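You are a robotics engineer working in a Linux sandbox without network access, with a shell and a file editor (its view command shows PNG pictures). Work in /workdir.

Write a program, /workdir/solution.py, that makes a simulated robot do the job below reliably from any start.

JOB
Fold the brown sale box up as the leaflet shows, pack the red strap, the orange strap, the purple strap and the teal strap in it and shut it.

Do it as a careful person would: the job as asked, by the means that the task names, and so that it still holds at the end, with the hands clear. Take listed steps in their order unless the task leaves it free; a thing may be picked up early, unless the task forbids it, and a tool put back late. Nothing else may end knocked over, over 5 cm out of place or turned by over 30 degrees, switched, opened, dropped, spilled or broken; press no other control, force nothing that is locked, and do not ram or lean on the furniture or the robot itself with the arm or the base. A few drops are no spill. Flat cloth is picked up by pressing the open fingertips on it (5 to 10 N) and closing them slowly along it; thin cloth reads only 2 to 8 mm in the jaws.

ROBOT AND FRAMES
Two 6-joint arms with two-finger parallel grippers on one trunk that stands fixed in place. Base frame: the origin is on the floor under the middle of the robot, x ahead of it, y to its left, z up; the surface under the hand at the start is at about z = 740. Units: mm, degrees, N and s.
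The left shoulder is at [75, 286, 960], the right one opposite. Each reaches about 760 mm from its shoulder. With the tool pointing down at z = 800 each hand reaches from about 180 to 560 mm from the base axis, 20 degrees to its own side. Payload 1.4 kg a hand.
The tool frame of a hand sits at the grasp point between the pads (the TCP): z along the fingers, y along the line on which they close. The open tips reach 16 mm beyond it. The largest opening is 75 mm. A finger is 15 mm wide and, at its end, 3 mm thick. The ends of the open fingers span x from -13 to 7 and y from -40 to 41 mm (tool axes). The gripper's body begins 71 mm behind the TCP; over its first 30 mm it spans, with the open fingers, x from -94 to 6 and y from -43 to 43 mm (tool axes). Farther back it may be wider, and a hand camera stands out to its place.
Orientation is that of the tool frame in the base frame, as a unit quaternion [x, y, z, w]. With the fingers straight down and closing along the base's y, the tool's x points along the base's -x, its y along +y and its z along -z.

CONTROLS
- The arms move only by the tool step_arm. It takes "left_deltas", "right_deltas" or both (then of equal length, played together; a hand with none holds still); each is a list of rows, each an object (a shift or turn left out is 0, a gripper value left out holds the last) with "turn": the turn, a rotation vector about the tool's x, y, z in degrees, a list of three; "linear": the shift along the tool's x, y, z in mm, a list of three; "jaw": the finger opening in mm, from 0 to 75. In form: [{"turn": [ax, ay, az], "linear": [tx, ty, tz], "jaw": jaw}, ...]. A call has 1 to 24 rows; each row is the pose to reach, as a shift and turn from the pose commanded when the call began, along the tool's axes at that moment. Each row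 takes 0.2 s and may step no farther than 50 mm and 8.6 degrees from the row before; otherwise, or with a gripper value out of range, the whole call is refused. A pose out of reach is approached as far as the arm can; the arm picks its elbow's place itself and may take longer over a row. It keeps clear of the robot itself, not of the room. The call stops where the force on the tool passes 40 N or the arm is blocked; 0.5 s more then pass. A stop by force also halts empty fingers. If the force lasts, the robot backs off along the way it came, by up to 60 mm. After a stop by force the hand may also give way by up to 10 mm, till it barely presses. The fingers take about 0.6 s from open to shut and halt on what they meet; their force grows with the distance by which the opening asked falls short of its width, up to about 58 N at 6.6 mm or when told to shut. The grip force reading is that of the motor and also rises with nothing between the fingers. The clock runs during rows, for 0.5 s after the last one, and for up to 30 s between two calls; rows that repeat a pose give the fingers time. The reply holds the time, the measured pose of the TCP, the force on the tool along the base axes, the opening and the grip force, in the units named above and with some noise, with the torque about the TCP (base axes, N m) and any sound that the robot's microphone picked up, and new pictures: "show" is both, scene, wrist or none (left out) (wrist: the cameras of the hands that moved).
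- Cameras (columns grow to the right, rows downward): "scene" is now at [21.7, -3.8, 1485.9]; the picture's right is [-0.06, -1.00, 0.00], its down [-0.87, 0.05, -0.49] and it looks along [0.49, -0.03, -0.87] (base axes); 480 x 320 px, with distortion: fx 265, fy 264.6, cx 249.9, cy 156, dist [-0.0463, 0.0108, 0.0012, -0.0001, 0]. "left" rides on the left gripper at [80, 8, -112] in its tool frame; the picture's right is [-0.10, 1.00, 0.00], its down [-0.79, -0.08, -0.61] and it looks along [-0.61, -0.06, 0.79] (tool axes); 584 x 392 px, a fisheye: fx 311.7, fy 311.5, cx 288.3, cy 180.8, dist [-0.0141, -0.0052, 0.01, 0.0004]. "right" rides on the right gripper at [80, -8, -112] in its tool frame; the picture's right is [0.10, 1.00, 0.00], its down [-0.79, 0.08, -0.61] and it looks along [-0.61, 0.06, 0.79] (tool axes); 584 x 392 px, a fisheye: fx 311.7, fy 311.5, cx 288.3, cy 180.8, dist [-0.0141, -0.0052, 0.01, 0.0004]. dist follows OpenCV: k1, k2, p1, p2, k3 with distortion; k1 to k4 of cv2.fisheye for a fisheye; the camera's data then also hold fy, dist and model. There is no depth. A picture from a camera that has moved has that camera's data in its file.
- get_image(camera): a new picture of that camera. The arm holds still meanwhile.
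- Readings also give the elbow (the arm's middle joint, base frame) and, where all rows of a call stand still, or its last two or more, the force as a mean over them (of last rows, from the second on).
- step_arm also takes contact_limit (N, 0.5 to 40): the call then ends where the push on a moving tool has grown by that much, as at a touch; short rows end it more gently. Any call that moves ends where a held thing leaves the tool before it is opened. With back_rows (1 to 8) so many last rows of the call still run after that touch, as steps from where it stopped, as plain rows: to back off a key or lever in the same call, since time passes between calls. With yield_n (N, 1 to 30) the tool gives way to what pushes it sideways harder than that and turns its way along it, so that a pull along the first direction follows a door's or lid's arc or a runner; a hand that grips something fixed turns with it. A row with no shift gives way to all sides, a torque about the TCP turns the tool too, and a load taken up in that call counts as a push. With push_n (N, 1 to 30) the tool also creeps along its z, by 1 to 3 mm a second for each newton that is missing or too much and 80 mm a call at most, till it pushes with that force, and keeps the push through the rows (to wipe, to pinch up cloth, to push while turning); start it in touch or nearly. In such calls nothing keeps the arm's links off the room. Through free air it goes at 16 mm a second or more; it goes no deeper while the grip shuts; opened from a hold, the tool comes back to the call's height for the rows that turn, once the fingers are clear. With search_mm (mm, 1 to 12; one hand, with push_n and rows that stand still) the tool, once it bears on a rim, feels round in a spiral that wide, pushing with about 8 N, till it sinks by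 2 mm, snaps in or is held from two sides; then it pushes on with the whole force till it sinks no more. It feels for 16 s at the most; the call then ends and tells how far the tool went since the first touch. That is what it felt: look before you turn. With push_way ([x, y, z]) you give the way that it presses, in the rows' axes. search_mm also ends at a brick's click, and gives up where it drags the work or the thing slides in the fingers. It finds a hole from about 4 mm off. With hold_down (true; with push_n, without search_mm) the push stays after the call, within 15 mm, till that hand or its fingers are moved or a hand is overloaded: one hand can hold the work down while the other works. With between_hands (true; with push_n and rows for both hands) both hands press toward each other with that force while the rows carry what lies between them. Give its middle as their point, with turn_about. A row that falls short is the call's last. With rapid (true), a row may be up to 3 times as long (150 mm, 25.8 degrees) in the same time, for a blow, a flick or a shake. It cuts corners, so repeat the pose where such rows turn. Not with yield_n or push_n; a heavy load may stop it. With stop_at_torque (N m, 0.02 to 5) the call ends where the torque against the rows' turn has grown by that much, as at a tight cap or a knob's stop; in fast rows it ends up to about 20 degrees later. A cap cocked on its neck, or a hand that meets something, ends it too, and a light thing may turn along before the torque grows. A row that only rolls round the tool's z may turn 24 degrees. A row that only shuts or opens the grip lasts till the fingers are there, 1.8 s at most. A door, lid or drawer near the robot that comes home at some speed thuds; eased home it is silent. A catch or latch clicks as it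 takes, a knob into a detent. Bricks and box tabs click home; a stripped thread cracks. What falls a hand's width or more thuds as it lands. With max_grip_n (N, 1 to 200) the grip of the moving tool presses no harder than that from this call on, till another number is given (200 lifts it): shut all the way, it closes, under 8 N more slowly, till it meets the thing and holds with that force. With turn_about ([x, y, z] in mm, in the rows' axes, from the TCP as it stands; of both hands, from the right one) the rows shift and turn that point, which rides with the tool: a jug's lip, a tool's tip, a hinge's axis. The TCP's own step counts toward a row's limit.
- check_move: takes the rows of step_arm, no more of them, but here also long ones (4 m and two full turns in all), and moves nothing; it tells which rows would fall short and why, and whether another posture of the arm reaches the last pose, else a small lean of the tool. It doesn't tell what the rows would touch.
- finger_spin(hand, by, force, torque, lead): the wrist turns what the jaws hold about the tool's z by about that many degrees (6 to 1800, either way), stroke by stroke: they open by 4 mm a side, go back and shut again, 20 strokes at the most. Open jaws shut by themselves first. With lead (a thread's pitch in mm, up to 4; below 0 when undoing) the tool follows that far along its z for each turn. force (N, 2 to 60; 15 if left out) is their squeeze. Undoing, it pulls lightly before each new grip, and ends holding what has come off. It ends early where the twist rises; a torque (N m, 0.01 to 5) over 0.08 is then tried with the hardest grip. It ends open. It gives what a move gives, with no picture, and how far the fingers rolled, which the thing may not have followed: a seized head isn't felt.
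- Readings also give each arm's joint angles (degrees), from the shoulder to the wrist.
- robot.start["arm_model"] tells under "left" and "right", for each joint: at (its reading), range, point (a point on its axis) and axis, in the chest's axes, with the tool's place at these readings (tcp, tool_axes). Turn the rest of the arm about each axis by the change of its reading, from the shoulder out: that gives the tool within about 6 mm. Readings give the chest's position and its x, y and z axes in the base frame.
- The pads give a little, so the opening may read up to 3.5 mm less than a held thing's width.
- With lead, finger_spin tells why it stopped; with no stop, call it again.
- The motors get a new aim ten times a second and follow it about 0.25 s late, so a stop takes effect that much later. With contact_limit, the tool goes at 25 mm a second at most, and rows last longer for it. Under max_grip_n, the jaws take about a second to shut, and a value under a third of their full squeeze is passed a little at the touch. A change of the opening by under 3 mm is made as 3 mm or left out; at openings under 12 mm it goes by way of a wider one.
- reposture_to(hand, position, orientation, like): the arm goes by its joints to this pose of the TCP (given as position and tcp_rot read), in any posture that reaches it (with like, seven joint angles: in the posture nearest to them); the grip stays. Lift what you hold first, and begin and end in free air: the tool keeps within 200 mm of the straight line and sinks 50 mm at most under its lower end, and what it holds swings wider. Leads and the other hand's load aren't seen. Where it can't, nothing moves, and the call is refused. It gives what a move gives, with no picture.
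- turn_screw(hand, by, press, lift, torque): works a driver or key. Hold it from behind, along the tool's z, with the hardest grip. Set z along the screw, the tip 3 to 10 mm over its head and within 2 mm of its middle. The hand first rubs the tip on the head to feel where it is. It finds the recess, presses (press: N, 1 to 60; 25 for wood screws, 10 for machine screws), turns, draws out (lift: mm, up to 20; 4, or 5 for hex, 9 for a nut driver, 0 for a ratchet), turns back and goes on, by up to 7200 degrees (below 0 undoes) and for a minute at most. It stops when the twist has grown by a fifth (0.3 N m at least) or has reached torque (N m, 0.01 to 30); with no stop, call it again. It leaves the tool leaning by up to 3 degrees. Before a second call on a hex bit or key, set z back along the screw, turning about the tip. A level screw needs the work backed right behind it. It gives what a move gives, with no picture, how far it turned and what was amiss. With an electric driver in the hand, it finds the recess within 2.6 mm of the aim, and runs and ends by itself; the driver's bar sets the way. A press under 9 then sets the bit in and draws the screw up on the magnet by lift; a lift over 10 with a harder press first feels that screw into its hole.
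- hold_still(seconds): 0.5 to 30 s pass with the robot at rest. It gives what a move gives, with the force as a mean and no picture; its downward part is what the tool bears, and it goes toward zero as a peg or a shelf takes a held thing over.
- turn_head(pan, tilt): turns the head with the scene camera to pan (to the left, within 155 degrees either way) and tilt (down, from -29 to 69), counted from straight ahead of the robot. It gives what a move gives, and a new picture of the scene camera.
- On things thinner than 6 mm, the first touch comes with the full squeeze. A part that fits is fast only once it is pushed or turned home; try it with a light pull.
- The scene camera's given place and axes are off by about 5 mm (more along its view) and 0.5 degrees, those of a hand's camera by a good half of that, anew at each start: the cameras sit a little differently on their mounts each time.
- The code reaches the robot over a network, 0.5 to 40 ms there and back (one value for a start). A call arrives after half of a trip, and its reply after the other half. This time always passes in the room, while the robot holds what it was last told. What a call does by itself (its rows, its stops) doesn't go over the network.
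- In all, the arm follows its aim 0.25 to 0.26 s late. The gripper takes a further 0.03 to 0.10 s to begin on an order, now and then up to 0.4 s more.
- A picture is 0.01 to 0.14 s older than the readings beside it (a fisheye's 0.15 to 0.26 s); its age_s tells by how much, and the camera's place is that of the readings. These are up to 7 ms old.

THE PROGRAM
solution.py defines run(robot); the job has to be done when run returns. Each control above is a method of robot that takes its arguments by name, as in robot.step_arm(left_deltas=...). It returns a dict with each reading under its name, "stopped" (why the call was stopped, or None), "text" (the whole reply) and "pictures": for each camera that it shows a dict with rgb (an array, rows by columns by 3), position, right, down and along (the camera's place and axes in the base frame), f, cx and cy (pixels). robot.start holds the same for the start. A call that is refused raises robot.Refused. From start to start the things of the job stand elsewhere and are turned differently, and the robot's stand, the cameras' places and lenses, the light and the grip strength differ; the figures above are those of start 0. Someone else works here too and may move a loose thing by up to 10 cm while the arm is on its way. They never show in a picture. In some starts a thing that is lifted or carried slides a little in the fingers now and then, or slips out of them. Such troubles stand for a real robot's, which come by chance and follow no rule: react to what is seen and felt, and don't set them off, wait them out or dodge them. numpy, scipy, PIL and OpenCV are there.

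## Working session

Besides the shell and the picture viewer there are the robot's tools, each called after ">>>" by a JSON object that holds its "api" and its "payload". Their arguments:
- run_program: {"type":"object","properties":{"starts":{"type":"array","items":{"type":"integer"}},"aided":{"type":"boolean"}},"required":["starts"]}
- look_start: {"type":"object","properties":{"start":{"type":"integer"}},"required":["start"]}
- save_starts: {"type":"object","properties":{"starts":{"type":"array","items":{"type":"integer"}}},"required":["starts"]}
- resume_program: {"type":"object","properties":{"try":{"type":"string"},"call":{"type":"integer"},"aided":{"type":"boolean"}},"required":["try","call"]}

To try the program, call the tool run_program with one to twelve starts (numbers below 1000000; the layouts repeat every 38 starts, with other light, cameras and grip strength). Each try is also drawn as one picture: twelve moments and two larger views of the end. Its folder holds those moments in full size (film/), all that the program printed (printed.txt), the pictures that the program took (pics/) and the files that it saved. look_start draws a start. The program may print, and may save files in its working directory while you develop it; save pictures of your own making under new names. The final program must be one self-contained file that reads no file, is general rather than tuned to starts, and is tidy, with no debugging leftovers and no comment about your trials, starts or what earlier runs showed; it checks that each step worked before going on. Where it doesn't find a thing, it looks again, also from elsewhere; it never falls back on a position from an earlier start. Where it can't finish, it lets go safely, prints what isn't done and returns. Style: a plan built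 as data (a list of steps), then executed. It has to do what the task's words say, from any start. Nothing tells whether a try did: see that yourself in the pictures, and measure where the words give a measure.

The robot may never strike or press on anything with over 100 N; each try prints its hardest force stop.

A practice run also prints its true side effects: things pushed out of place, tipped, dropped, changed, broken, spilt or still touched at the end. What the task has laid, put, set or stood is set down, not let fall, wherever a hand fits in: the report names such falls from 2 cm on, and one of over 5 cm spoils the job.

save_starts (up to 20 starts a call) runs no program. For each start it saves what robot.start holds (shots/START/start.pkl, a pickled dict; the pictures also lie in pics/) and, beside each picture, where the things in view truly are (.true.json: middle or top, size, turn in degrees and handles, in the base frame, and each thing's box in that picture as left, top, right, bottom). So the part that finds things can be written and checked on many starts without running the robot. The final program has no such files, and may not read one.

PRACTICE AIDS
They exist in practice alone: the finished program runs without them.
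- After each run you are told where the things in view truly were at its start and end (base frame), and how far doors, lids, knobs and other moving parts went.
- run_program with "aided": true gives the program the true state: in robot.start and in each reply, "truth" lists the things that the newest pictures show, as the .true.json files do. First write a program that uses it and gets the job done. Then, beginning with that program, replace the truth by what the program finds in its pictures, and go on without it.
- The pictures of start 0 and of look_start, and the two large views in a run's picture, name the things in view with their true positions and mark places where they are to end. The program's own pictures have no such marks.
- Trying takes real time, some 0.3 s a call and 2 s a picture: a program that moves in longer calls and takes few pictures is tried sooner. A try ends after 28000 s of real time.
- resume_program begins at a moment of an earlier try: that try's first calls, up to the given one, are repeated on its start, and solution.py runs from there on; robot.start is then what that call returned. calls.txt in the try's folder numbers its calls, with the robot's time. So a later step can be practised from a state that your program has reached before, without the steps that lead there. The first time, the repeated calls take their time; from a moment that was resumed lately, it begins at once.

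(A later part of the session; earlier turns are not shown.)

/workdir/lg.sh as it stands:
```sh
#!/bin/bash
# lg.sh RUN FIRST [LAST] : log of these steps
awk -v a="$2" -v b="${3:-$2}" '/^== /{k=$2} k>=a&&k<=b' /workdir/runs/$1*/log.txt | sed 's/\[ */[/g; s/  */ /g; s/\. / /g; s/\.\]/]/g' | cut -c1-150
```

```bash
cd /workdir && sed -n 285,362p src/h_ops.py; cat src/f_hand.py
```

```text
        reached = min(90 + roll + asin((self.inside * cos(roll) - 7) / self.length), most)
        span = self.span(roll, reached)
        spans = np.linspace(self.hand.width, span, max(2, int((self.hand.width - span) / 3.1) + 1))[1:]
        self.hand.go(*[self.pinned(roll, span) for span in spans], rest=4, max_grip_n=30)
        return reached

    def release(self, roll):
        self.hand.go(*[self.pinned(roll, jaw) for jaw in np.linspace(self.hand.width + 4, 75, 4)],
                     self.pinned(0, 75, .5), self.above(70, speed=120), self.watching(), rest=2)

    def lay_over(self, rest, most, force):
        """Sweeps a steep panel over with the outer fingertip on its face, and presses it down with that tip."""
        self.come_down(rest)
        reaches = [self.on_face(angle) - self.pin for angle in (100, 112, 124, 136, 146, 154)]
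        path = [(asin(v[2] / np.linalg.norm(v)), np.linalg.norm(v)) for v in reaches]
        path = [*np.linspace((0, 75), path[0], 6)[1:-1], *path]
        self.hand.go(*[self.pinned(roll, jaw, .9, speed=70) for roll, jaw in path], rest=2, max_grip_n=25)
        roll, jaw = path[-1]
        self.hand.go(*[self.outer(angle, roll, jaw, push=-push * Z)
                       for angle, roll, push in np.linspace((154, roll, 16), (most, 3, force), 6)[1:]], rest=8, max_grip_n=60)
        self.hand.go(self.outer(142, 3, jaw, speed=60), self.outer(120, 3, (jaw + 75) / 2, speed=100),
                     *[self.outer(angle, 3, 75, up, speed=100) for angle, up in ((95, 0), (65, 0), (65, 40))],
                     self.watching(), rest=2)

    def push_over(self, rest, most, force):
        """Does the same with shut fingers and no pin, where the other hand holds the box."""
        self.radius = .76 * self.length
        shut = lambda angle, out=0, up=0, **options: Aim(
            self.on_face(angle) + (2.6 * sin(angle) + out) * self.way + up * Z, self.upright, 0, **options)
        self.hand.go(shut(rest, 20, 40), rest=2)
        self.hand.go(shut(rest, 20, speed=100), rest=1, max_grip_n=30)
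        self.hand.go(*[shut(angle, push=-inward * self.way, speed=70) for angle, inward in np.linspace((rest, 0), (138, 2), 7)],
                     shut(most - 4, push=-4 * self.way - 3 * Z), rest=2)
        self.hand.go(*[shut(most, push=-4.5 * self.way - share * force * Z) for share in (.4, .6, .8, 1)], rest=8)
        self.hand.go(*[shut(angle, speed=100) for angle in (most - 8, 125, 105, 85)], shut(65, 8), shut(65, 8, 40),
                     self.watching(), rest=2)


def bend(job, bender, wanted, most):
    """Bends a panel, by up to `most` degrees, till it rests at the wanted angle or more."""
    name, force = bender.name, 22 if bender.held else 16
    bender.hand.travel(bender.watching())
    job.doubt(name)
    for _ in range(12):
        job.look(bender.hand)
        rest = job.angle(name)
        if rest >= wanted:
            return
        if not is_square(job, 35, 12):
            raise Trouble('the box has slid away')
        job.world.expect(name, rest + 25, 25)
        if rest < 55:
            roll, reached = bender.pry(rest, most)
            if reached - roll > 68 and most > 120:
                reached = bender.close_over(roll, most)
            bender.release(roll)
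            job.world.expect(name, max(rest, .5 * reached), 15)
        else:
            (bender.push_over if bender.held else bender.lay_over)(rest, most, force)
            force = min(force + 4, 27)
            job.world.expect(name, 85, 12)
            for ear in family(name)[1:]:
                job.world.expect(ear, -10, 8)
    raise Trouble(f'the {name} panel does not stay up')


def fold_side(job, name):
    bend(job, Bender(job.hold('by the lid'), name, -30, 90, roll=44, held=True), 86, 153)


def crease_top(job):
    """Bends the top of the front wall, so that it gives first later on and a fingertip gets under the inner wall."""
    bend(job, Bender(job.alone(job.hand(FRONT_END)), 'top', -25, 0, roll=40), 12, 56)


def crease_on_lid(job, name, along, body, wanted, most):
    bend(job, Bender(job.alone(job.hand(LID_END)), name, along, body, roll=44), wanted, most)



class Aim:
    """Where a fingertip is to be and how the tool is to stand, the opening, and the force with
    which the tip is to press.  finger: -1 or 1 for the tip on that side of the tool's y, 0 for
    the point between the tips.  span: the opening that the jaws will truly have, if it differs."""

    def __init__(self, tip, R, jaw, finger=0, push=(0, 0, 0), span=None, speed=200):
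        self.tip, self.R, self.jaw, self.push, self.speed = vec(*tip), R, np.clip(jaw, 0, 75), vec(*push), speed
        self.point = vec(lowest_corner(R), finger * (self.jaw if span is None else span) / 2, 16)

    def pose(self, within):
        return within @ frame(self.R, self.tip - self.R @ self.point) @ handed(within)


def lowest_corner(R):
    """Tool x of the place on a fingertip's end that meets the table first."""
    return 1.2 - np.clip(35 * R[2, 0], -5.2, 5.2)


class Hand:
    """Moves one arm to true poses: its joint offsets, friction and softness are made up for.
    Aims are in the box frame unless another is named."""
    LAG = np.radians([.22, .9, .55, .55, .48, .42])
    STIFF = vec(80, 80, 80, 10, 10, 10) * 1000

    def __init__(self, robot, world, name):
        self.robot, self.world, self.name, self.chain = robot, world, name, world.chain[name]
        self.other = self.post = self.carries = None
        self.clicks, self.jaw, self.in_step = 0, 75., False
        self.read(robot.start)
        self.forget()

    def read(self, reply):
        get = lambda key: reply[f'{self.name}_{key}']
        self.reading = frame(Rotation.from_quat(get('tcp_rot')).as_matrix(), get('position'))
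        self.q = self.chain.solve(self.reading, np.radians(get('joint angles'))[Chain.JOINTS], np.full(6, -1.))[0]
        self.width, self.force = get('grip_width'), vec(*get('force'))

    def forget(self):
        """Gives up the goal: the arm is to stay where it is."""
        self.goal, self.sent, self.lag, self.load, self.push = self.q, self.q, np.zeros(6), np.zeros(6), np.zeros(3)

    def command_anew(self):
        """Rows count from the last command, which is unknown at the start and after a stop: this sets it."""
        T = self.chain.forward(self.sent)[0]
        try:
            self.read(self.robot.reposture_to(
                hand=self.name, position=T[:3, 3].tolist(), like=np.insert(np.degrees(self.sent), 2, 0).tolist(),
                orientation=Rotation.from_matrix(T[:3, :3]).as_quat().tolist()))
            self.in_step = True
        except self.robot.Refused:
            pass

    def frame(self, within):
        return self.world.box() if within is None else within

    def tip(self, aim, within=None):
        """Where the point of the tool that this aim speaks of is now."""
        within = self.frame(within)
        return apply(inv(within) @ self.world.tool(self.name, self.q) @ handed(within), aim.point)

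    def from_shoulder(self, place, within=None):
        return vec(*place) - apply(inv(self.frame(within)), self.chain.points[0])

    def outward(self, place, within=None):
        return bearing(self.from_shoulder(place, within))

    def room(self, aims, within=None):
        """Degrees that the joints have to spare at the worst of these aims."""
        q, least = None, np.inf
        for aim in aims:
            q, room = self.world.joints(self.name, aim.pose(self.frame(within)), q)
            least = min(least, room)
        return least

    def choose(self, options, aims_for, within=None):
        """The first option whose aims the arm reaches with room to spare, else the best one."""
        rooms = []
        for option in options:
            rooms.append(self.room(aims_for(option), within))
            if rooms[-1] > 5:
                break
        if max(rooms) < -3:
            raise Trouble(f'the {self.name} hand does not reach that far')
        return options[int(np.argmax(rooms))]

    def rows(self, aims, within=None, rest=3, exact=True):
        """Joint commands and openings that lead through the aims and rest there for some rows.  The
        jaws answer sooner than the arm, so they get their orders a row later."""
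        within, commands, jaws = self.frame(within), [], [self.jaw]
        goal, lag, load, push = self.goal, self.lag, self.load, self.push
        for aim in aims:
            start, end = self.world.tool(self.name, goal), aim.pose(within)
            point = apply(handed(within), aim.point)
            a, b, turn = apply(start, point), apply(end, point), gap(end, start)[3:]
            first, change, touches = push, within[:3, :3] @ aim.push - push, not push.any()
            count = int(np.ceil(max(1, np.linalg.norm(change) / (3.5 if touches else 8),
                                    5 * np.linalg.norm(b - a) / aim.speed,
                                    np.degrees(np.linalg.norm(turn)) / min(7, aim.speed / 10))))
            for part in np.arange(1, count + 1) / count:
                R, push = expm(turn * part) @ start[:3, :3], first + change * part ** (1 + touches)
                T = frame(R, a + (b - a) * part - R @ point)
                q, room = self.world.joints(self.name, T, goal, 200 if exact else 40)
                if exact and room < -8:
                    raise Trouble(f'the {self.name} hand does not reach that far')
                q = np.clip(q, *(self.chain.limits + np.radians([1, -1])).T)
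                bend = self.chain.forward(q)[1].T @ np.r_[push, np.cross(R @ point, push)] / self.STIFF
                goal, load, lag = q, bend, np.clip(lag + 3 * (q + bend - goal - load), -self.LAG, self.LAG)
                commands.append(goal + load + lag)
                jaws.append(aim.jaw)
        self.goal, self.lag, self.load, self.push, self.jaw, self.post = goal, lag, load, push, jaws[-1], None
        rest = max(rest, jaws[-1] != jaws[-2])
        return list(zip(commands + commands[-1:] * rest, jaws + jaws[-1:] * rest))

    def go(self, *aims, within=None, rest=3, **options):
        play({self: self.rows(aims, within, rest)}, **options)

    def travel(self, aim, within=None, rest=3):
        """Up, over the box and down to the aim; the wrist turns the way round that its joints allow."""
        start, end = self.world.tool(self.name, self.goal), aim.pose(self.frame(within))
        a, b = (apply(inv(TABLE) @ T, (lowest_corner(T), 0, 16)) for T in (start, end))
        rows = self.rows([Aim(a, start[:3, :3], self.jaw)], TABLE, 0) if self.push.any() else []
        if np.linalg.norm(gap(end, start) * (1, 1, 0, 60, 60, 60)) > 45:
            line, marks = np.linspace(a, b, 7), apply(inv(TABLE) @ self.world.box(), self.world.marks()[0])
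            near = np.linalg.norm(marks[:, None, :2] - line[:, :2], axis=2).min(1) < 110
            lift = lambda p: np.r_[p[:2], max(p[2], marks[near, 2].max(initial=40) + 30)]
            joints = np.linspace(self.goal, self.world.joints(self.name, end)[0], 7)
            turns = [self.world.tool(self.name, q)[:3, :3] for q in joints]
            ways = zip(np.linspace(lift(a), lift(b), 7), turns, [self.jaw] + 6 * [aim.jaw])
            rows += self.rows([Aim(*way) for way in ways], TABLE, 0, exact=False)
        play({self: rows + self.rows([aim], within, rest)})

    def settle(self, good=1., tries=2):
        """Works off what friction has left of the way to the goal."""
        for _ in range(tries):
            J, short, lag = self.chain.forward(self.q)[1], self.goal - self.q, self.sent - self.q
            if np.linalg.norm(J[:3] @ short) < good:
                break
            way, matters = np.sign(short), np.abs(short) * np.linalg.norm(J[:3], axis=0) > .4
            self.lag = np.where(matters, way * np.maximum(way * lag, .8 * self.LAG), lag - short)
            play({self: [(self.goal + self.lag, self.jaw)] * 3})

    def wait(self, rows, **options):
        play({self: [(self.sent, self.jaw)] * rows}, **options)

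    def view(self):
        return Picture(self.robot.get_image(camera=self.name)['pictures'][self.name], self)


def play(rows, **options):
    """Sends joint commands for one hand or both.  Card that slides out from between the fingers
    stops the rows, and so may a lagging arm; then they are taken up again."""
    first, lagged = next(iter(rows)), False
    while any(rows.values()):
        for hand in (first, first.other):
            if not hand.in_step:
                hand.command_anew()
        deltas, sent, left = {}, {hand: hand.sent for hand in rows}, []
        while len(left) < 24 and any(rows.values()):
            whole = True
            for hand, commands in rows.items():
                q, jaw = commands[0] if commands else (sent[hand], hand.jaw)
                d = gap(hand.chain.forward(q)[0], hand.chain.forward(sent[hand])[0])
                parts = int(max(np.linalg.norm(d[:3]) / 48, np.degrees(np.linalg.norm(d[3:])) / 8.3)) + 1
                sent[hand], whole = sent[hand] + (q - sent[hand]) / parts, whole and parts == 1
                D = inv(hand.chain.forward(hand.sent)[0]) @ hand.chain.forward(sent[hand])[0]
                deltas.setdefault(hand.name + '_deltas', []).append(
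                    dict(linear=D[:3, 3].tolist(), turn=np.degrees(logm(D[:3, :3])).tolist(), jaw=float(jaw)))
            left.append(rows)
            rows = {hand: commands[whole:] for hand, commands in rows.items()}
        reply = first.robot.step_arm(**deltas, **options)
        first.read(reply), first.other.read(reply)
        first.clicks += len(re.findall('click', ''.join(re.findall('heard.*', reply['text']))))
        for hand in rows:
            hand.sent = sent[hand]
        stop = reply['stopped'] or next(iter(re.findall('.*out of reach.*', reply['text'])), None)
        if stop:
            first.in_step = first.other.in_step = False
            lags = 'blocked' in stop and not lagged and all(np.linalg.norm(hand.force) < 15 for hand in rows)
            row, lagged = re.search(r'row (\d+)', stop), lagged or lags
            if not (row and (lags or 'held thing left' in stop)):
                for hand in rows:
                    hand.forget()
                raise Trouble(stop)
            rows = left[min(int(row[1]), len(left)) - 1]
            for hand, commands in rows.items():
                hand.sent = commands[0][0] if commands else hand.sent
```

```bash
cd /workdir && cat src/a_math.py src/c_model.py src/e_world.py
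```

```text
"""Folds the brown sale box as its leaflet shows, packs the four straps in it and shuts it.

One Kalman filter follows the box, each of its creases and the errors of both arms from the
pictures.  The card springs back by about half, so every panel is bent well past its place, again
and again, till it is seen to rest there.  The steps are listed in PLAN at the end.
"""
import re
from collections import namedtuple

import cv2
import numpy as np
from scipy.ndimage import map_coordinates
from scipy.spatial.transform import Rotation

X, Y, Z = np.eye(3)
DOWN = np.diag([-1., 1., -1.])
HANDS = ('left', 'right')


class Trouble(Exception):
    """Something did not work, or is not where it was."""


def vec(*v):
    return np.array(v, float)


def sin(deg):
    return np.sin(np.radians(deg))


def cos(deg):
    return np.cos(np.radians(deg))


def asin(ratio):
    return np.degrees(np.arcsin(np.clip(ratio, -1, 1)))


def bearing(v):
    return np.degrees(np.arctan2(v[1], v[0]))


def unit(v):
    return v / np.linalg.norm(v, axis=-1, keepdims=True)


def expm(v):
    return Rotation.from_rotvec(v).as_matrix()


def logm(R):
    return Rotation.from_matrix(R).as_rotvec()


def rot(axis, deg):
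    return expm(unit(np.asarray(axis, float)) * np.radians(deg))


def heading(deg):
    return rot(Z, deg) @ X


def wrap(deg):
    return (deg + 180) % 360 - 180


def frame(R=np.eye(3), p=(0, 0, 0)):
    T = np.eye(4)
    T[:3, :3], T[:3, 3] = R, p
    return T


def inv(T):
    return frame(T[:3, :3].T, -T[:3, :3].T @ T[:3, 3])


def apply(T, P):
    return np.asarray(P, float) @ T[:3, :3].T + T[:3, 3]


def handed(T):
    """Turns the y axis round if T is a mirrored frame."""
    return np.diag([1, np.sign(np.linalg.det(T)), 1, 1])


def nudge(T, d):
    """T shifted by d[:3] (mm) and turned in place by d[3:] (rad), in the axes it is given in."""
    return frame(expm(d[3:]) @ T[:3, :3], T[:3, 3] + d[:3])


def gap(T, U):
    """The d for which nudge(U, d) is T."""
    return np.r_[T[:3, 3] - U[:3, 3], logm(T[:3, :3] @ U[:3, :3].T)]


def tool(body, toward=0., tilt=0.):
    """Fingers down with the gripper's body on the side of heading `body`, then leant so that
    they point toward heading `toward`."""
    return rot(heading(toward - 90), tilt) @ rot(Z, body) @ DOWN



TABLE = frame(p=(0, 0, 740.))

# The blank, flat, in the box frame: origin on the table under the middle of the base, the lid
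# toward +y.  A panel is (parent, point on its crease, way from the crease to the panel, outline).
CARD = 2.8
SIDE, EAR, FRONT, TOP, INNER, BACK, LID, FLAP, WING = 81.5, 83.1, 86.7, 135.6, 142.3, 86.6, 135.6, 298.6, 77.2
SIDE_EDGE, INNER_EDGE, FLAP_EDGE, WING_EDGE = 131., 188.5, 339., 118.


def both_sides(half):
    return half + [(-x, y) for x, y in half[::-1]]


PANELS = {
    'base': (None, None, None, both_sides([(SIDE, -FRONT), (SIDE, BACK)])),
    'front': ('base', (0, -FRONT), -Y, both_sides([(82.5, -TOP), (82.5, -FRONT)])),
    'top': ('front', (0, -TOP), -Y, both_sides([(79, -INNER), (79, -TOP)])),
    'inner': ('top', (0, -INNER), -Y, both_sides([(76.5, -INNER_EDGE), (79, -INNER)])),
    'back': ('base', (0, BACK), Y, both_sides([(82.5, BACK), (82.5, LID)])),
    'lid': ('back', (0, LID), Y, both_sides([(WING, LID), (WING, FLAP)])),
    'flap': ('lid', (0, FLAP), Y, both_sides([(73, FLAP), (61, FLAP_EDGE)]))}
for mark, s in (('+', 1), ('-', -1)):
    for name, parent, crease, way, outline in (
            ('side', 'base', (SIDE, 0), s * X,
             [(SIDE, -EAR), (SIDE_EDGE, -EAR), (SIDE_EDGE, EAR), (SIDE, EAR)]),
            ('front ear', 'side' + mark, (0, -EAR), -Y,
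             [(84.5, -EAR), (84.5, -141.3), (119.5, -141.3), (129.3, -123), (129.3, -EAR)]),
            ('back ear', 'side' + mark, (0, EAR), Y,
             [(84.5, EAR), (84.5, 139.5), (119.2, 139.5), (129.2, 120), (129.2, EAR)]),
            ('wing', 'lid', (WING, 0), s * X,
             [(WING, 140), (88.5, 146), (98, 155), (109.8, 171.5), (WING_EDGE, 187), (WING_EDGE, 276), (WING, 289.8)])):
        PANELS[name + mark] = (parent, (s * crease[0], crease[1]), way, [(s * x, y) for x, y in outline])
NAMES = list(PANELS)


def placed(angles):
    """Where each panel of the flat blank gets to when its creases stand at these angles."""
    out = {}
    for name, (parent, crease, way, _) in PANELS.items():
        out[name] = np.eye(4)
        if parent:
            pivot, R = vec(*crease, CARD / 2), rot(np.cross(way, Z), angles.get(name, 0.))
            out[name] = out[parent] @ frame(R, pivot - R @ pivot)
    return out


def family(name):
    return [name] + [n for child in NAMES if PANELS[child][0] == name for n in family(child)]


def outline_marks(spacing=5.):
    """Points along all panel edges (flat blank), their outward normals and panel numbers; each panel's bounds."""
    points, normals, owners, walls = [], [], [], []
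    for k, name in enumerate(NAMES):
        corners = np.array([(*c, CARD / 2) for c in PANELS[name][3]])
        walls.append([])
        for a, b in zip(corners, np.roll(corners, -1, 0)):
            out = unit(np.cross(b - a, Z))
            out *= np.sign(out @ (a - corners.mean(0)))
            walls[k].append((*out[:2], out @ a))
            count = int(np.linalg.norm(b - a) / spacing)
            for t in (np.arange(count) + .5) / max(count, 1):
                points.append(a + (b - a) * t), normals.append(out), owners.append(k)
    return np.array(points), np.array(normals), np.array(owners), [np.array(w) for w in walls]


MARKS, MARK_OUT, MARK_PANEL, WALLS = outline_marks()


def first_hit(panels, eye, targets):
    """How far along the rays from the eye through the targets the box is met (1: at the target)."""
    depth = np.full(len(targets), np.inf)
    for k, name in enumerate(NAMES):
        back = inv(panels[name])
        e, d = apply(back, eye), (targets - eye) @ back[:3, :3].T
        for level in (0, CARD / 2, CARD):
            t = (level - e[2]) / np.where(np.abs(d[:, 2]) < 1e-9, 1e-9, d[:, 2])
            xy = e[:2] + t[:, None] * d[:, :2]
            hit = (t > 0) & (t < depth) & (xy @ WALLS[k][:, :2].T <= WALLS[k][:, 2]).all(1)
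            depth[hit] = t[hit]
    return depth

CELL = 3.
GRID = np.stack(np.meshgrid(np.arange(100, 860, CELL), np.arange(-620, 620, CELL), [0], indexing='ij'), -1)[:, :, 0]
STRAP_RADIUS, STRAP_HEIGHT = 25., 20.
NARROW = 425.  # The least room to the left in which the arms can work.


class World:
    """What is known of the box and of the robot's own errors, as one Kalman filter."""
    BOX, SCENE = slice(0, 3), slice(27, 33)
    OFFSET = {'left': slice(3, 9), 'right': slice(9, 15)}
    REST = {'left': slice(15, 21), 'right': slice(21, 27)}
    CREASE = {name: 32 + k for k, name in enumerate(NAMES) if k}
    REST_SPREAD = vec(1.2, 1.2, 1.2, .004, .004, .004)
    SURE = np.radians(3)

    def __init__(self, start):
        self.chain = {hand: Chain(start, hand) for hand in HANDS}
        self.mount = {hand: np.zeros(6) for hand in HANDS}
        self.seen_at = {hand: np.zeros(6) for hand in HANDS}
        self.x, self.mirror = np.zeros(32 + len(NAMES)), 1
        offsets = np.radians([1, 1, 1.5, 2.5, 2, 2])
        self.P = np.diag(np.r_[30, 30, .1, offsets, offsets, self.REST_SPREAD, self.REST_SPREAD,
                               5, 5, 8, .01, .01, .01, [.003] * (len(NAMES) - 1)] ** 2)

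    def box(self, x=None):
        """The box frame; mirrored if the lid lies to the robot's right, so that +x always points away."""
        x = self.x if x is None else x
        return TABLE @ frame(expm(Z * x[2]) * (1, self.mirror, 1), (x[0], x[1], 0))

    def angles(self, x=None):
        x = self.x if x is None else x
        return {name: np.degrees(x[i]) for name, i in self.CREASE.items()}

    def tool(self, hand, q, x=None):
        """True pose of the tool at joint readings q."""
        x = self.x if x is None else x
        return nudge(self.chain[hand].forward(q + x[self.OFFSET[hand]])[0], x[self.REST[hand]])

    def joints(self, hand, T, q=None, firm=200):
        """Joint readings that truly put the tool at T, and the room left to the limits."""
        offset, T = self.x[self.OFFSET[hand]], nudge(T, -self.x[self.REST[hand]])
        q, room = self.chain[hand].solve(T, None if q is None else q + offset, offset, firm)
        return q - offset, room

    def loosen(self, shift=3., turn=1.5):
        self.P[self.BOX, self.BOX] += np.diag(vec(shift, shift, np.radians(turn)) ** 2)

    def expect(self, name, angle, spread):
        i = self.CREASE[name]
        self.P[i], self.P[:, i] = 0, 0
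        self.x[i], self.P[i, i] = np.radians(angle), np.radians(spread) ** 2

    def camera(self, view, x=None):
        """True pose of a view's camera, the point about which its errors turn it, and how it
        moves with the filter's state."""
        x = self.x if x is None else x
        follows = np.zeros((6, len(x)))
        if view.hand is None:
            follows[:, self.SCENE] = np.eye(6)
            pose = nudge(view.pose, x[self.SCENE])
            return pose, pose[:3, 3], follows
        follows[:, self.OFFSET[view.hand]] = self.chain[view.hand].forward(view.q + x[self.OFFSET[view.hand]])[1]
        follows[:, self.REST[view.hand]] = np.eye(6)
        T = self.tool(view.hand, view.q, x)
        return T @ nudge(view.on_tool, self.mount[view.hand]), T[:3, 3], follows

    def calibrate_mount(self, views):
        """Places a hand's camera on its tool by where the open fingertips show in its pictures."""
        ends = [vec(6.3, side * (views[0].jaw / 2 + 1.7), 15) for side in (-1, 1)]
        pixels = lambda d: views[0].project(apply(inv(nudge(views[0].on_tool, np.r_[d, 0, 0, 0])), ends))
        found = [[p for p in (view.finger_end(guess) for view in views) if p is not None] for guess in pixels([0] * 3)]
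        if all(found):
            found, d = np.array([np.median(f, 0) for f in found]), np.zeros(3)
            for _ in range(3):
                J = np.array([(pixels(d + step) - pixels(d)).ravel() for step in np.eye(3)]).T
                d += np.linalg.solve(J.T @ J + .02 * np.eye(3), J.T @ (found - pixels(d)).ravel() - .02 * d)
            self.mount[views[0].hand][:3] = d

    def unsure(self):
        return [name for name, i in self.CREASE.items() if self.P[i, i] > self.SURE ** 2]

    def marks(self, x=None, which=slice(None)):
        """Places, outward ways and panel normals of the outline marks, in the box frame."""
        panels = placed(self.angles(x))
        T = np.array([panels[name] for name in NAMES])[MARK_PANEL[which]]
        turned = lambda v: np.einsum('nij,nj->ni', T[:, :3, :3], v[which])
        return turned(MARKS) + T[:, :3, 3], turned(MARK_OUT), T[:, :3, 2]

    def outline(self, view, x, names):
        """The marks of these panels that stand out from what is behind them: numbers, places, pixels,
        outward normals in the picture, and whether it is the bare background that is behind them."""
        marks = np.flatnonzero(np.isin(MARK_PANEL, [NAMES.index(name) for name in names]))
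        to_camera = inv(self.camera(view, x)[0]) @ self.box(x)
        eye, (P, out, up) = inv(to_camera)[:3, 3], self.marks(x, marks)
        across = unit(np.cross(np.cross(up, out), P - eye))
        across *= np.sign((across * out).sum(1))[:, None]
        P += up * (CARD / 2 * np.sign((across * up).sum(1)))[:, None]
        step = across * np.linalg.norm(P - eye, axis=1)[:, None]
        behind = first_hit(placed(self.angles(x)), eye, np.r_[P + .004 * step, P + .02 * step]).reshape(2, -1).min(0)
        pixels = view.project(apply(to_camera, P))
        normals = unit(view.project(apply(to_camera, P + across)) - pixels)
        return [a[behind > 1.025] for a in (marks, apply(self.box(x), P), pixels, normals, np.isinf(behind))]

    def slopes(self, view, x, P, marks, normals):
        """How the marks move along their normals in the picture with the filter's state."""
        camera, centre, follows = self.camera(view, x)
        pixels = lambda P: (view.project(apply(inv(camera), P)) * normals).sum(1)
        now = pixels(P)
        g = np.array([(pixels(P + .1 * axis) - now) / .1 for axis in np.eye(3)]).T
        box, panels = self.box(x), placed(self.angles(x))
        J = -np.c_[g, np.cross(P - centre, g)] @ follows
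        J[:, :2], J[:, 2] = g[:, :2], np.cross(P - box[:3, 3], g)[:, 2]
        for name, i in self.CREASE.items():
            _, crease, way, _ = PANELS[name]
            T = box @ panels[name]
            moves = np.isin(MARK_PANEL[marks], [NAMES.index(n) for n in family(name)])
            axis = self.mirror * T[:3, :3] @ np.cross(way, Z)
            J[:, i] = moves * (np.cross(P - apply(T, (*crease, CARD / 2)), g) @ axis)
        return J

    def age(self, hand, q):
        """The part of an arm's error that the joint offsets leave over fades as the arm moves."""
        keep, i = np.exp(-np.linalg.norm(q - self.seen_at[hand]) / .5), self.REST[hand]
        self.x[i] *= keep
        self.P[i] *= keep
        self.P[:, i] *= keep
        self.P[i, i] += (1 - keep ** 2) * np.diag(self.REST_SPREAD ** 2)
        self.seen_at[hand] = q

    def fit(self, view, x):
        """Best state for this view, searched from x; its covariance; the share of the outline that
        shows where it should.  Panels on unsure creases are left out."""
        known, names = np.linalg.inv(self.P), set(NAMES).difference(*map(family, self.unsure()))
        for most in (36, 24, 14, 8, 5, 3, 3):
            *found, bare = self.outline(view, x, names)
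            marks, P, pixels, normals = (a[bare] for a in found)
            if not len(marks):
                return x, self.P, 0
            J = self.slopes(view, x, P, marks, normals)
            reach = np.clip(2 + 3 * np.sqrt(np.einsum('ij,jk,ik->i', J, self.P, J)), 3, most)
            miss, found, in_view = view.card_edges(pixels, normals, reach)
            J, miss, reach, step = J[found], miss[found], reach[found], np.zeros(len(x))
            for tight in (1.5, 2.5, 4, 5):
                weight = 1 / (1 + ((miss - J @ step) / np.maximum(.8, reach / tight)) ** 2)
                weight /= np.maximum(1, reach / 4) ** 2
                spread = np.linalg.inv(known + J.T @ (J * weight[:, None]))
                step = spread @ (J.T @ (weight * miss) - known @ (x - self.x))
            x = x + step
        return x, (spread + spread.T) / 2, (np.abs(miss - J @ step) < 1.5).sum() / max(in_view.sum(), 30)

    def search_crease(self, view, x, name):
        """The angle at which the edges of a panel, and of those on it, show best, if need be a few pixels
        beside their place; None if none stands out."""
        i, x = self.CREASE[name], x.copy()
        names = set(family(name)).difference(*[family(n) for n in self.unsure() if n in family(name)[1:]])
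        expected, spread = np.degrees(self.x[i]), np.degrees(np.sqrt(self.P[i, i]))
        angles, scores = np.arange(max(expected - 2.5 * spread, -35), expected + 2.5 * spread, 1.5), []
        for angle in angles:
            x[i] = np.radians(angle)
            pixels, normals, bare = self.outline(view, x, names)[2:]
            scores.append([np.nansum(view.edge_strength(pixels + shift * normals, normals, bare) - .35)
                           - .5 * ((angle - expected) / spread) ** 2 - .1 * abs(shift) for shift in (0, -2, 2, -4, 4, -6, 6)])
        scores = np.array(scores)
        return next((angles[best.argmax()] for best in (scores[:, 0], scores.max(1)) if best.max() > 3), None)

    def update(self, view):
        """Takes a view in, if the box shows in it about where it should."""
        if view.hand:
            self.age(view.hand, view.q)
        x, spread, share = self.fit(view, self.x)
        unsure = self.unsure()
        if share > .5 and unsure:
            for name in unsure:
                angle = None if name in sum((family(n)[1:] for n in self.unsure()), []) else self.search_crease(view, x, name)
                if angle is not None:
                    self.expect(name, angle, 2)
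                    x[self.CREASE[name]] = np.radians(angle)
            x, spread, share = self.fit(view, x)
        if share > .5:
            self.x, self.P = x, spread
        return share > .5

    def from_above(self, view, layer, level=0):
        """A layer of the view as it would lie on the GRID at this height over the table."""
        points = apply(inv(self.camera(view)[0]) @ TABLE, GRID + level * Z)
        return view.sample(layer, view.project(points), 0) * (points[..., 2] > 0)

    def search_box(self, view, turns):
        """Puts the box where its shape, turned by one of these angles, covers the most card in the view."""
        card, half = np.float32(self.from_above(view, view.mask('card')) - .4), 130
        around = np.stack(np.meshgrid(*[CELL * np.arange(-half, half + 1)] * 2, [0], indexing='ij'), -1).reshape(-1, 3)
        eye = apply(inv(self.box()), self.camera(view)[0][:3, 3])
        shape = np.isfinite(first_hit(placed(self.angles()), eye, around * (1, self.mirror, 1)))
        shape = np.float32(shape.reshape(2 * half + 1, -1))
        shape = 2 * shape - cv2.dilate(shape, np.ones((15, 15)))
        turned = lambda turn: cv2.warpAffine(shape, cv2.getRotationMatrix2D((half, half), turn, 1), shape.shape)
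        scores = np.array([cv2.filter2D(card, -1, turned(turn), borderType=cv2.BORDER_CONSTANT) for turn in turns])
        k, row, column = np.unravel_index(scores.argmax(), scores.shape)
        yaw = wrap(turns[k])
        if abs(yaw) > 90:
            yaw, self.mirror = wrap(yaw + 180), -self.mirror
        self.x[self.BOX] = *GRID[row, column, :2], np.radians(yaw)
        self.loosen(8, 3)

    def find_strap(self, view, colour):
        """Middle of the coiled strap of this colour on the table, or None."""
        mask = np.float32(self.from_above(view, view.mask(colour), STRAP_HEIGHT / 2) > .5)
        radius = CELL * np.hypot(*np.mgrid[-16:17, -16:17])
        disc, ring = radius < STRAP_RADIUS, (radius > STRAP_RADIUS + 14) & (radius < STRAP_RADIUS + 23)
        score = cv2.filter2D(mask, -1, disc / disc.sum() - 2 * ring / ring.sum())
        if score.max() < .55:
            return None
        best = GRID[np.unravel_index(score.argmax(), score.shape)]
        cells = GRID[(mask > 0) & (np.linalg.norm(GRID - best, axis=2) < STRAP_RADIUS + 14)]
        moments = cv2.moments(cv2.convexHull(np.float32(cells[:, :2])))
        return vec(moments['m10'], moments['m01'], 0) / moments['m00']

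    def bare_table(self, view):
        """The x of the table's front edge, the y of its left end (a wall stands there), and for each
        cell the distance to anything but bare table."""
        saturation, value = (self.from_above(view, view.hsv[..., k]) for k in (1, 2))
        grey, xs, ys = (saturation < .12) & (value > .1), GRID[:, 0, 0], GRID[0, :, 1]
        shade = np.log(np.where(grey, value, np.nan))

        def straight_edges(shade, least):
            step = np.abs(shade[4:] - shade[:-4])
            return (np.nan_to_num(step) > least).sum(1) > .6 * np.maximum(np.isfinite(step).sum(1), 60)

        edge = xs[4:][straight_edges(shade[:, np.abs(ys) < 380], .06) & (xs[4:] < self.x[0] - SIDE)].max(initial=xs[0])
        ends = ys[4:][straight_edges(shade[xs > 560].T, .05) & (ys[4:] > NARROW - 30)]
        near = np.linalg.norm(GRID[..., :2] - self.x[:2], axis=2) < 350
        bare = grey & (np.abs(value / np.median(value[grey & near & (xs[:, None] > edge)]) - 1) < .3)
        return edge, max(min(ends, default=0), NARROW), CELL * cv2.distanceTransform(np.uint8(bare), cv2.DIST_L2, 5)
```

```bash
cd /workdir && for s in 23 17 35 10; do echo "#### $s"; ./lg.sh 112_start$s 12 | head -40; done
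```

```text
#### 23
== 12 roll the front wall over the ears and lock it | call 255 t541 
 v43 l 0.84 box [394.7 -95.9 -0.2] err [-5.3 5.1 1.8] | off: T 21(1) I 0(22)
 260 l d[-6.1 6.1 -6 ] F[-3 1 21] w75 g1 
 v44 r 0.86 box [395.4 -92 -0.3] err [-4.6 9 1.7] | off: T 21(1) I 0(22)
 266 r d[0.5 -5.3 -2.4] F[3 -2 -1] w0 g11 F 80 T 7 I 35
 267 r d[-2.1 2.4 5.5] F[-3 -0 5] w0 g11 F 83 I 33 FE+ 89
 268 r d[-2.7 4.4 5.2] F[1 -4 5] w0 g11 F 90
 269 r d[-2.7 1.8 6.1] F[-2 -7 9] w0 g11 FE- 93 T 14 I 39 FE+ 93
 270 r d[-3 12 2.7] F[2 -1 8] w0 g11 FE- 98 T 51 I 44 FE+ 98
 271 r d[-3 8.5 5.2] F[-1 -0 -4] w0 g11 FE- 89 F 79 T 28 I 27 FE+ 89
 272 r d[-1.8 9.1 11.4] F[0 -1 7] w44 g0 F 58 T 53 I 48
 273 r d[-0.4 5.1 14.1] F[1 -4 10] w49 g0 FE- 90 F 54 T 69
 274 r d[-0.5 6.3 18.2] F[2 -2 9] w50 g0 S- 90 FE- 96 F 58 T 71 FE+ 94
 275 r d[-0.4 5 17.2] F[-2 -1 10] w45 g0 I 46
 276 r d[-0.4 4.1 17.4] F[-4 -1 11] w41 g0 T 73
 277 r d[-0.7 3.6 19.4] F[-4 -2 16] w36 g0 F 60 I 44
 278 r d[-0.9 3.2 27.3] F[-3 -1 20] w33 g0 
 279 r d[-0.7 3.5 35.2] F[-3 -1 22] w26 g0 FE- 94 FE+ 92
Trouble in "roll the front wall over the ears and lock it": the inner wall does not go down
 v45 s 0.99/0.91 box [396.4 -92.5 -0.6] err [-3.6 8.5 1.4] F 37(48) T 61(42) I 16(24) 
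 v46 l 0.71 box [395.8 -94.6 -0.6] err [-4.2 6.4 1.4] | off: F 38(48) T 61(42) I 16(24)
 290 l d[-4.7 3.9 -7 ] F[2 -1 21] w75 g0 
 v47 r 0.60 box [398.6 -91.6 -2.6] err [-1.4 9.4 -0.6] | off: F 38(48) T 61(42) I 16(24)
 293 r d[-3.6 0.6 -0.5] F[1 -4 2] w49 g1 FE- 90 F 90 FE+ 90
 294 r d[-1.6 3.7 -5.7] F[2 -0 -2] w45 g0 F 80 T 45 FE+ 89
 295 r d[-3.9 0.4 -8 ] F[-2 -1 2] w49 g1 F 77 T 55 I 30
 296 r d[-3.7 -1.4 -7.6] F[2 -1 1] w49 g0 T 62 I 33
 297 r d[-3.9 -3 -8.3] F[0 -0 0] w45 g0 F 81 T 69 I 38
 298 r d[-3.9 -4.3 -7.1] F[-5 -1 2] w40 g0 F 83 T 75 I 41
 299 r d[-4.2 -3.4 -6.3] F[-1 0 3] w36 g0 F 87 T 82 I 45
 300 r d[-3.6 -2.4 -3.2] F[-2 -1 4] w34 g2 T 89 I 51
 301 r d[-2.7 -1.8 -2.3] F[0 -1 4] w26 g2 S- 90 F 89 T 97 I 60
 302 r d[-2.2 1.4 0.1] F[3 1 -2] w9 g40 T 75 I 106
 305 r d[-2.9 -2.1 5.5] F[-0 -0 16] w9 g39 
 !! heard: click, click
 309 r d[-2.6 -2 1.3] F[-0 -1 13] w9 g8 T 81 I 100
 v48 r 0.66/0.72 box [395.5 -93.5 -0.6] err [-4.5 7.5 1.4] F 93(90) | off: T 90(80) I 90(99)
 316 r d[-2.7 -1 -4.6] F[-1 1 24] w0 g14 T 86 I 93
#### 17
== 12 roll the front wall over the ears and lock it | call 212 t457 
 v38 r 0.91 box [399.1 86.1 1 ] err [-5.9 3.1 -1 ] | off: T 20(1) I 0(20)
 219 r d[-6.7 4.8 -5.9] F[-1 -1 21] w75 g0 
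 v39 l 0.88 box [398.8 81.7 1.2] err [-6.2 -1.3 -0.8] | off: T 20(1) I 0(20)
 225 l d[0.2 -5.3 -2.9] F[4 -2 -1] w0 g7 T 10 F 79 I 32
 227 l d[-1.2 7.3 6.8] F[2 -1 5] w0 g7 F 90 FE+ 90
 228 l d[-1.4 5.6 6.2] F[1 -6 8] w0 g7 FE- 91 T 18 I 41
 229 l d[-1.9 10.1 -0 ] F[1 -2 8] w0 g6 FE- 93 T 61 FE+ 93
 230 l d[-1.8 6 2.9] F[0 0 0] w0 g7 FE- 89 T 34 F 75 I 24 FE+ 88
 231 l d[-1.9 7.6 8.3] F[-0 -3 5] w44 g0 T 66 F 49 I 42
 232 l d[-1.1 5.2 12 ] F[-1 -3 10] w50 g0 FE- 92 T 78 FE+ 91
 233 l d[-0.4 3.8 16 ] F[3 -5 9] w50 g0 I 40
 234 l d[0 2 14.8] F[-1 -2 10] w44 g0 S- 89 T 80 I 39
 235 l d[-0.5 1.1 15.6] F[-3 -2 10] w41 g0 F 51
 236 l d[-0.4 -0.6 17.2] F[-4 -2 15] w36 g0 
 237 l d[-0.4 -0.8 24.8] F[-3 -2 19] w32 g0 T 82 I 37
 238 l d[-0.2 1.2 32.8] F[-3 -1 21] w28 g0 S+ 90
Trouble in "roll the front wall over the ears and lock it": the inner wall does not go down
 v40 s 0.99/0.97 box [401.6 81.1 1.3] err [-4.4 -2.9 -0.7] F 44(48) T 62(47) I 46(21) 
 v41 r 0.75 box [399.9 83.9 1.1] err [-6.1 -0.1 -0.9] | off: T 62(47) I 46(21)
 249 r d[-7.4 4.3 -6.1] F[-1 1 21] w75 g0 
 v42 l 0.76 box [400.7 79.2 1.5] err [-5.3 -4.8 -0.5] | off: T 62(47) I 46(21)
 252 l d[-3.3 -0.6 -2.4] F[-1 -3 2] w51 g1 FE- 91 F 90 FE+ 91
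 253 l d[-2.1 1.3 -7.9] F[1 -1 -2] w43 g0 FE- 89 T 50 F 79 FE+ 89
 254 l d[-3.1 1.2 -9.7] F[-0 -1 2] w50 g1 T 61 I 25
 255 l d[-2.5 -0.8 -10.5] F[1 -1 -1] w50 g0 T 69 I 28
 256 l d[-2.4 -4.1 -9.8] F[0 -0 -0] w45 g0 T 77 I 31
 257 l d[-2.2 -5.2 -5.7] F[-3 -1 2] w41 g0 F 82 I 36
 258 l d[-2.4 -3.9 -7.3] F[-3 -1 4] w36 g0 T 87 F 88 I 39
 259 l d[-1.9 -3.7 -3.7] F[-3 -2 5] w33 g1 S- 90 T 97 I 42 S+ 90
 260 l d[-1.6 -3.6 1.9] F[-2 -3 5] w26 g2 I 56
 261 l d[-1.4 4.7 4.5] F[3 -0 0] w16 g36 T 78 I 90
 262 l d[-1.9 0.7 4.2] F[-4 -3 0] w16 g16 S- 88
 264 l d[-1.7 -0.3 8.7] F[-1 -2 17] w16 g8 
 265 l d[-0.7 1.5 4.3] F[2 1 -2] w9 g42 T 70 F 90 I 110
 !! heard: click, click
 268 l d[-1 -3.3 2.2] F[-1 -1 12] w9 g7 T 81 I 99
 v43 l 0.72/0.84 box [399.6 81.8 1.2] err [-6.4 -1.2 -0.8] F 93(90) | off: T 90(81) I 90(98)
 275 l d[-0.9 -1.3 -5.8] F[-1 0 24] w0 g31 T 84 I 96
#### 35
== 12 roll the front wall over the ears and lock it | call 221 t480 
 v39 l 0.91 box [402.3 -123 -0.7] err [-1.7 4 1.3] | off: T 20(2) I 0(20) FE+ 93(87)
 228 l d[-7.5 3.3 -7.4] F[-0 -2 20] w75 g0 
 v40 r 0.86 box [402.3 -120.4 -0.3] err [-1.7 6.6 1.7] | off: T 20(2) I 0(20) FE+ 93(87)
 234 r d[0.3 -3.4 -2.1] F[3 -4 -1] w0 g10 F 82 T 9 I 33 FE+ 89
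 235 r d[-0.7 2.9 6.5] F[-4 0 5] w0 g8 I 31
 236 r d[-1.4 5.6 5.3] F[-1 -4 6] w0 g8 F 91 T 11
 237 r d[-1.5 2.8 6.3] F[1 -7 10] w0 g9 T 18 FE- 98 I 39 FE+ 98
 238 r d[-2.5 13.1 0.4] F[1 -2 8] w0 g9 T 60 FE- 99 FE+ 99
 239 r d[-0.6 9.1 5.1] F[3 -1 -2] w0 g9 F 77 T 33 FE- 89 I 25 FE+ 89
 240 r d[-1.1 9.4 10.5] F[-0 -1 7] w44 g0 F 52 T 62 I 44
 241 r d[0 6.7 13.1] F[1 -4 12] w48 g0 T 75 FE- 91 FE+ 90
 242 r d[0.5 5.3 17 ] F[2 -4 9] w49 g0 
 243 r d[0.2 3.3 16.2] F[1 -2 12] w44 g0 T 76 I 42
 244 r d[0.3 2.7 17.1] F[-2 -1 10] w41 g0 
 245 r d[0.1 2.2 19 ] F[-2 -2 15] w36 g0 
 246 r d[0.1 2.1 26.6] F[-3 -2 20] w33 g0 
 247 r d[-0 2.1 34.8] F[-2 -1 23] w26 g1 FE- 90
Trouble in "roll the front wall over the ears and lock it": the inner wall does not go down
 v41 s 0.98/0.87 box [403 -121 -0.5] err [-1 6 1.5] F 46(49) T 60(46) I 13(22) | off: FE+ 93(87)
 v42 l 0.81 box [402.9 -122.4 -0.6] err [-1.1 4.6 1.4] | off: T 56(46) I 9(22) FE+ 93(87)
 259 l d[-9 5.6 -8 ] F[0 -0 22] w75 g0 
 v43 r 0.67 box [405.2 -119.9 -0.4] err [1.2 7.1 1.6] | off: T 56(46) I 9(22) FE+ 93(87)
 262 r d[-2.5 1 -1.9] F[2 -5 1] w50 g1 F 90 FE- 91 FE+ 91
 263 r d[-3.4 3.8 -7.9] F[1 -1 -2] w46 g0 F 79 T 50 FE- 89 FE+ 89
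 264 r d[-3.4 2.4 -9 ] F[2 -1 3] w50 g1 T 58 I 26
 265 r d[-2.8 0.9 -9.4] F[4 -2 0] w50 g0 F 80 T 65 I 29
 266 r d[-2.8 -2.4 -10.4] F[2 -1 0] w44 g0 F 82 T 74 I 33
 267 r d[-2.5 -3.2 -7.9] F[-0 -1 1] w41 g0 F 83 T 80 I 36
 268 r d[-2.4 -3.1 -5.4] F[-3 -1 3] w37 g1 F 87 T 84 I 40
 269 r d[-2.6 -2 -3.7] F[-3 -1 3] w33 g1 F 88 T 96 I 42
 270 r d[-2.1 -1.4 0.5] F[-3 -2 4] w27 g2 I 56
 271 r d[-2.5 3.3 3.1] F[3 1 -0] w9 g41 F 90 T 70 I 110
 274 r d[-2.2 -1.4 8.1] F[-4 -2 17] w9 g41 
 !! heard: click, click
 278 r d[-1.8 -1.5 4.1] F[0 -2 13] w9 g8 T 80 I 100
 v44 r 0.62/0.82 box [402.9 -122.4 -0.3] err [-1.1 4.6 1.7] F 91(90) | off: T 90(80) I 90(99)
 285 r d[-1.5 -1.4 -4.5] F[3 1 25] w0 g5 T 88 I 91
#### 10
== 12 roll the front wall over the ears and lock it | call 276 t588 
 v45 r 0.97 box [387 25.7 -0.7] err [-10 -6.3 -1.7] | off: T 19(2) I 0(18)
 283 r d[-7.4 2.8 -5.9] F[-0 -0 21] w75 g0 
 v46 l 0.94 box [384.1 25.8 -0.5] err [-12.9 -6.2 -1.5] | off: T 19(2) I 0(18)
 289 l d[0.5 -4 -0.2] F[4 -3 -0] w0 g18 F 76 T 12 I 32
 290 l d[0.6 1.6 6.9] F[0 -1 4] w0 g18 T 10 I 28
 291 l d[-0.3 5 4.3] F[1 -2 4] w0 g17 F 88 I 26 FE+ 89
 292 l d[-0.8 3.5 4.5] F[0 -5 8] w0 g18 FE- 98 F 91 T 14 I 29 FE+ 94
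 293 l d[-1.1 1.8 6 ] F[-0 -8 12] w0 g18 FE- 113 T 33 I 33 FE+ 101
 294 l d[-3.6 4.9 2.7] F[-1 1 -4] w0 g18 FE- 92 F 83 T 16 I 22 FE+ 88
 295 l d[-3 4.6 -2.5] F[-1 -1 3] w44 g0 F 89 I 24
 296 l d[-2.7 2.2 -2.3] F[0 -2 4] w49 g0 T 23 I 30 FE+ 92
 297 l d[-2.5 1.1 -1.5] F[-3 -2 4] w49 g1 T 30 I 38
 298 l d[-2.5 -0.5 -1.6] F[-1 -2 3] w45 g1 T 44 I 43 FE+ 94
 299 l d[-2.5 -1.3 0.5] F[-3 -2 5] w41 g1 T 54 I 45 FE+ 96
 300 l d[-2.4 -0.4 -2.1] F[-0 -1 5] w37 g0 T 76 S+ 88 FE+ 94
 301 l d[-2 1.8 -4.8] F[-2 -0 4] w34 g1 FE- 90 T 94 S+ 90 FE+ 90
 302 l d[-1.8 2.3 -2.4] F[-2 -2 4] w26 g1 T 97 I 59
 303 l d[-0.8 5.7 0.4] F[2 3 -1] w9 g41 T 73 I 107
 306 l d[-1.8 2.5 5.3] F[2 0 16] w9 g40 
 310 l d[-1.7 2.4 0.1] F[-2 -1 12] w9 g9 T 79 I 101
 314 l d[-1.1 2 -1 ] F[1 2 11] w9 g7 
 315 l d[-2.1 1.8 1.5] F[-0 -1 -2] w30 g0 I 99
 v47 l 0.83/0.91 box [385.5 23.4 -0.9] err [-11.5 -8.6 -1.9] F 89(90) | off: T 90(80) I 90(99)
 !! heard: click, click
 321 l d[-1.6 -0.9 -4.7] F[-0 -0 23] w0 g20 T 90 I 89
```

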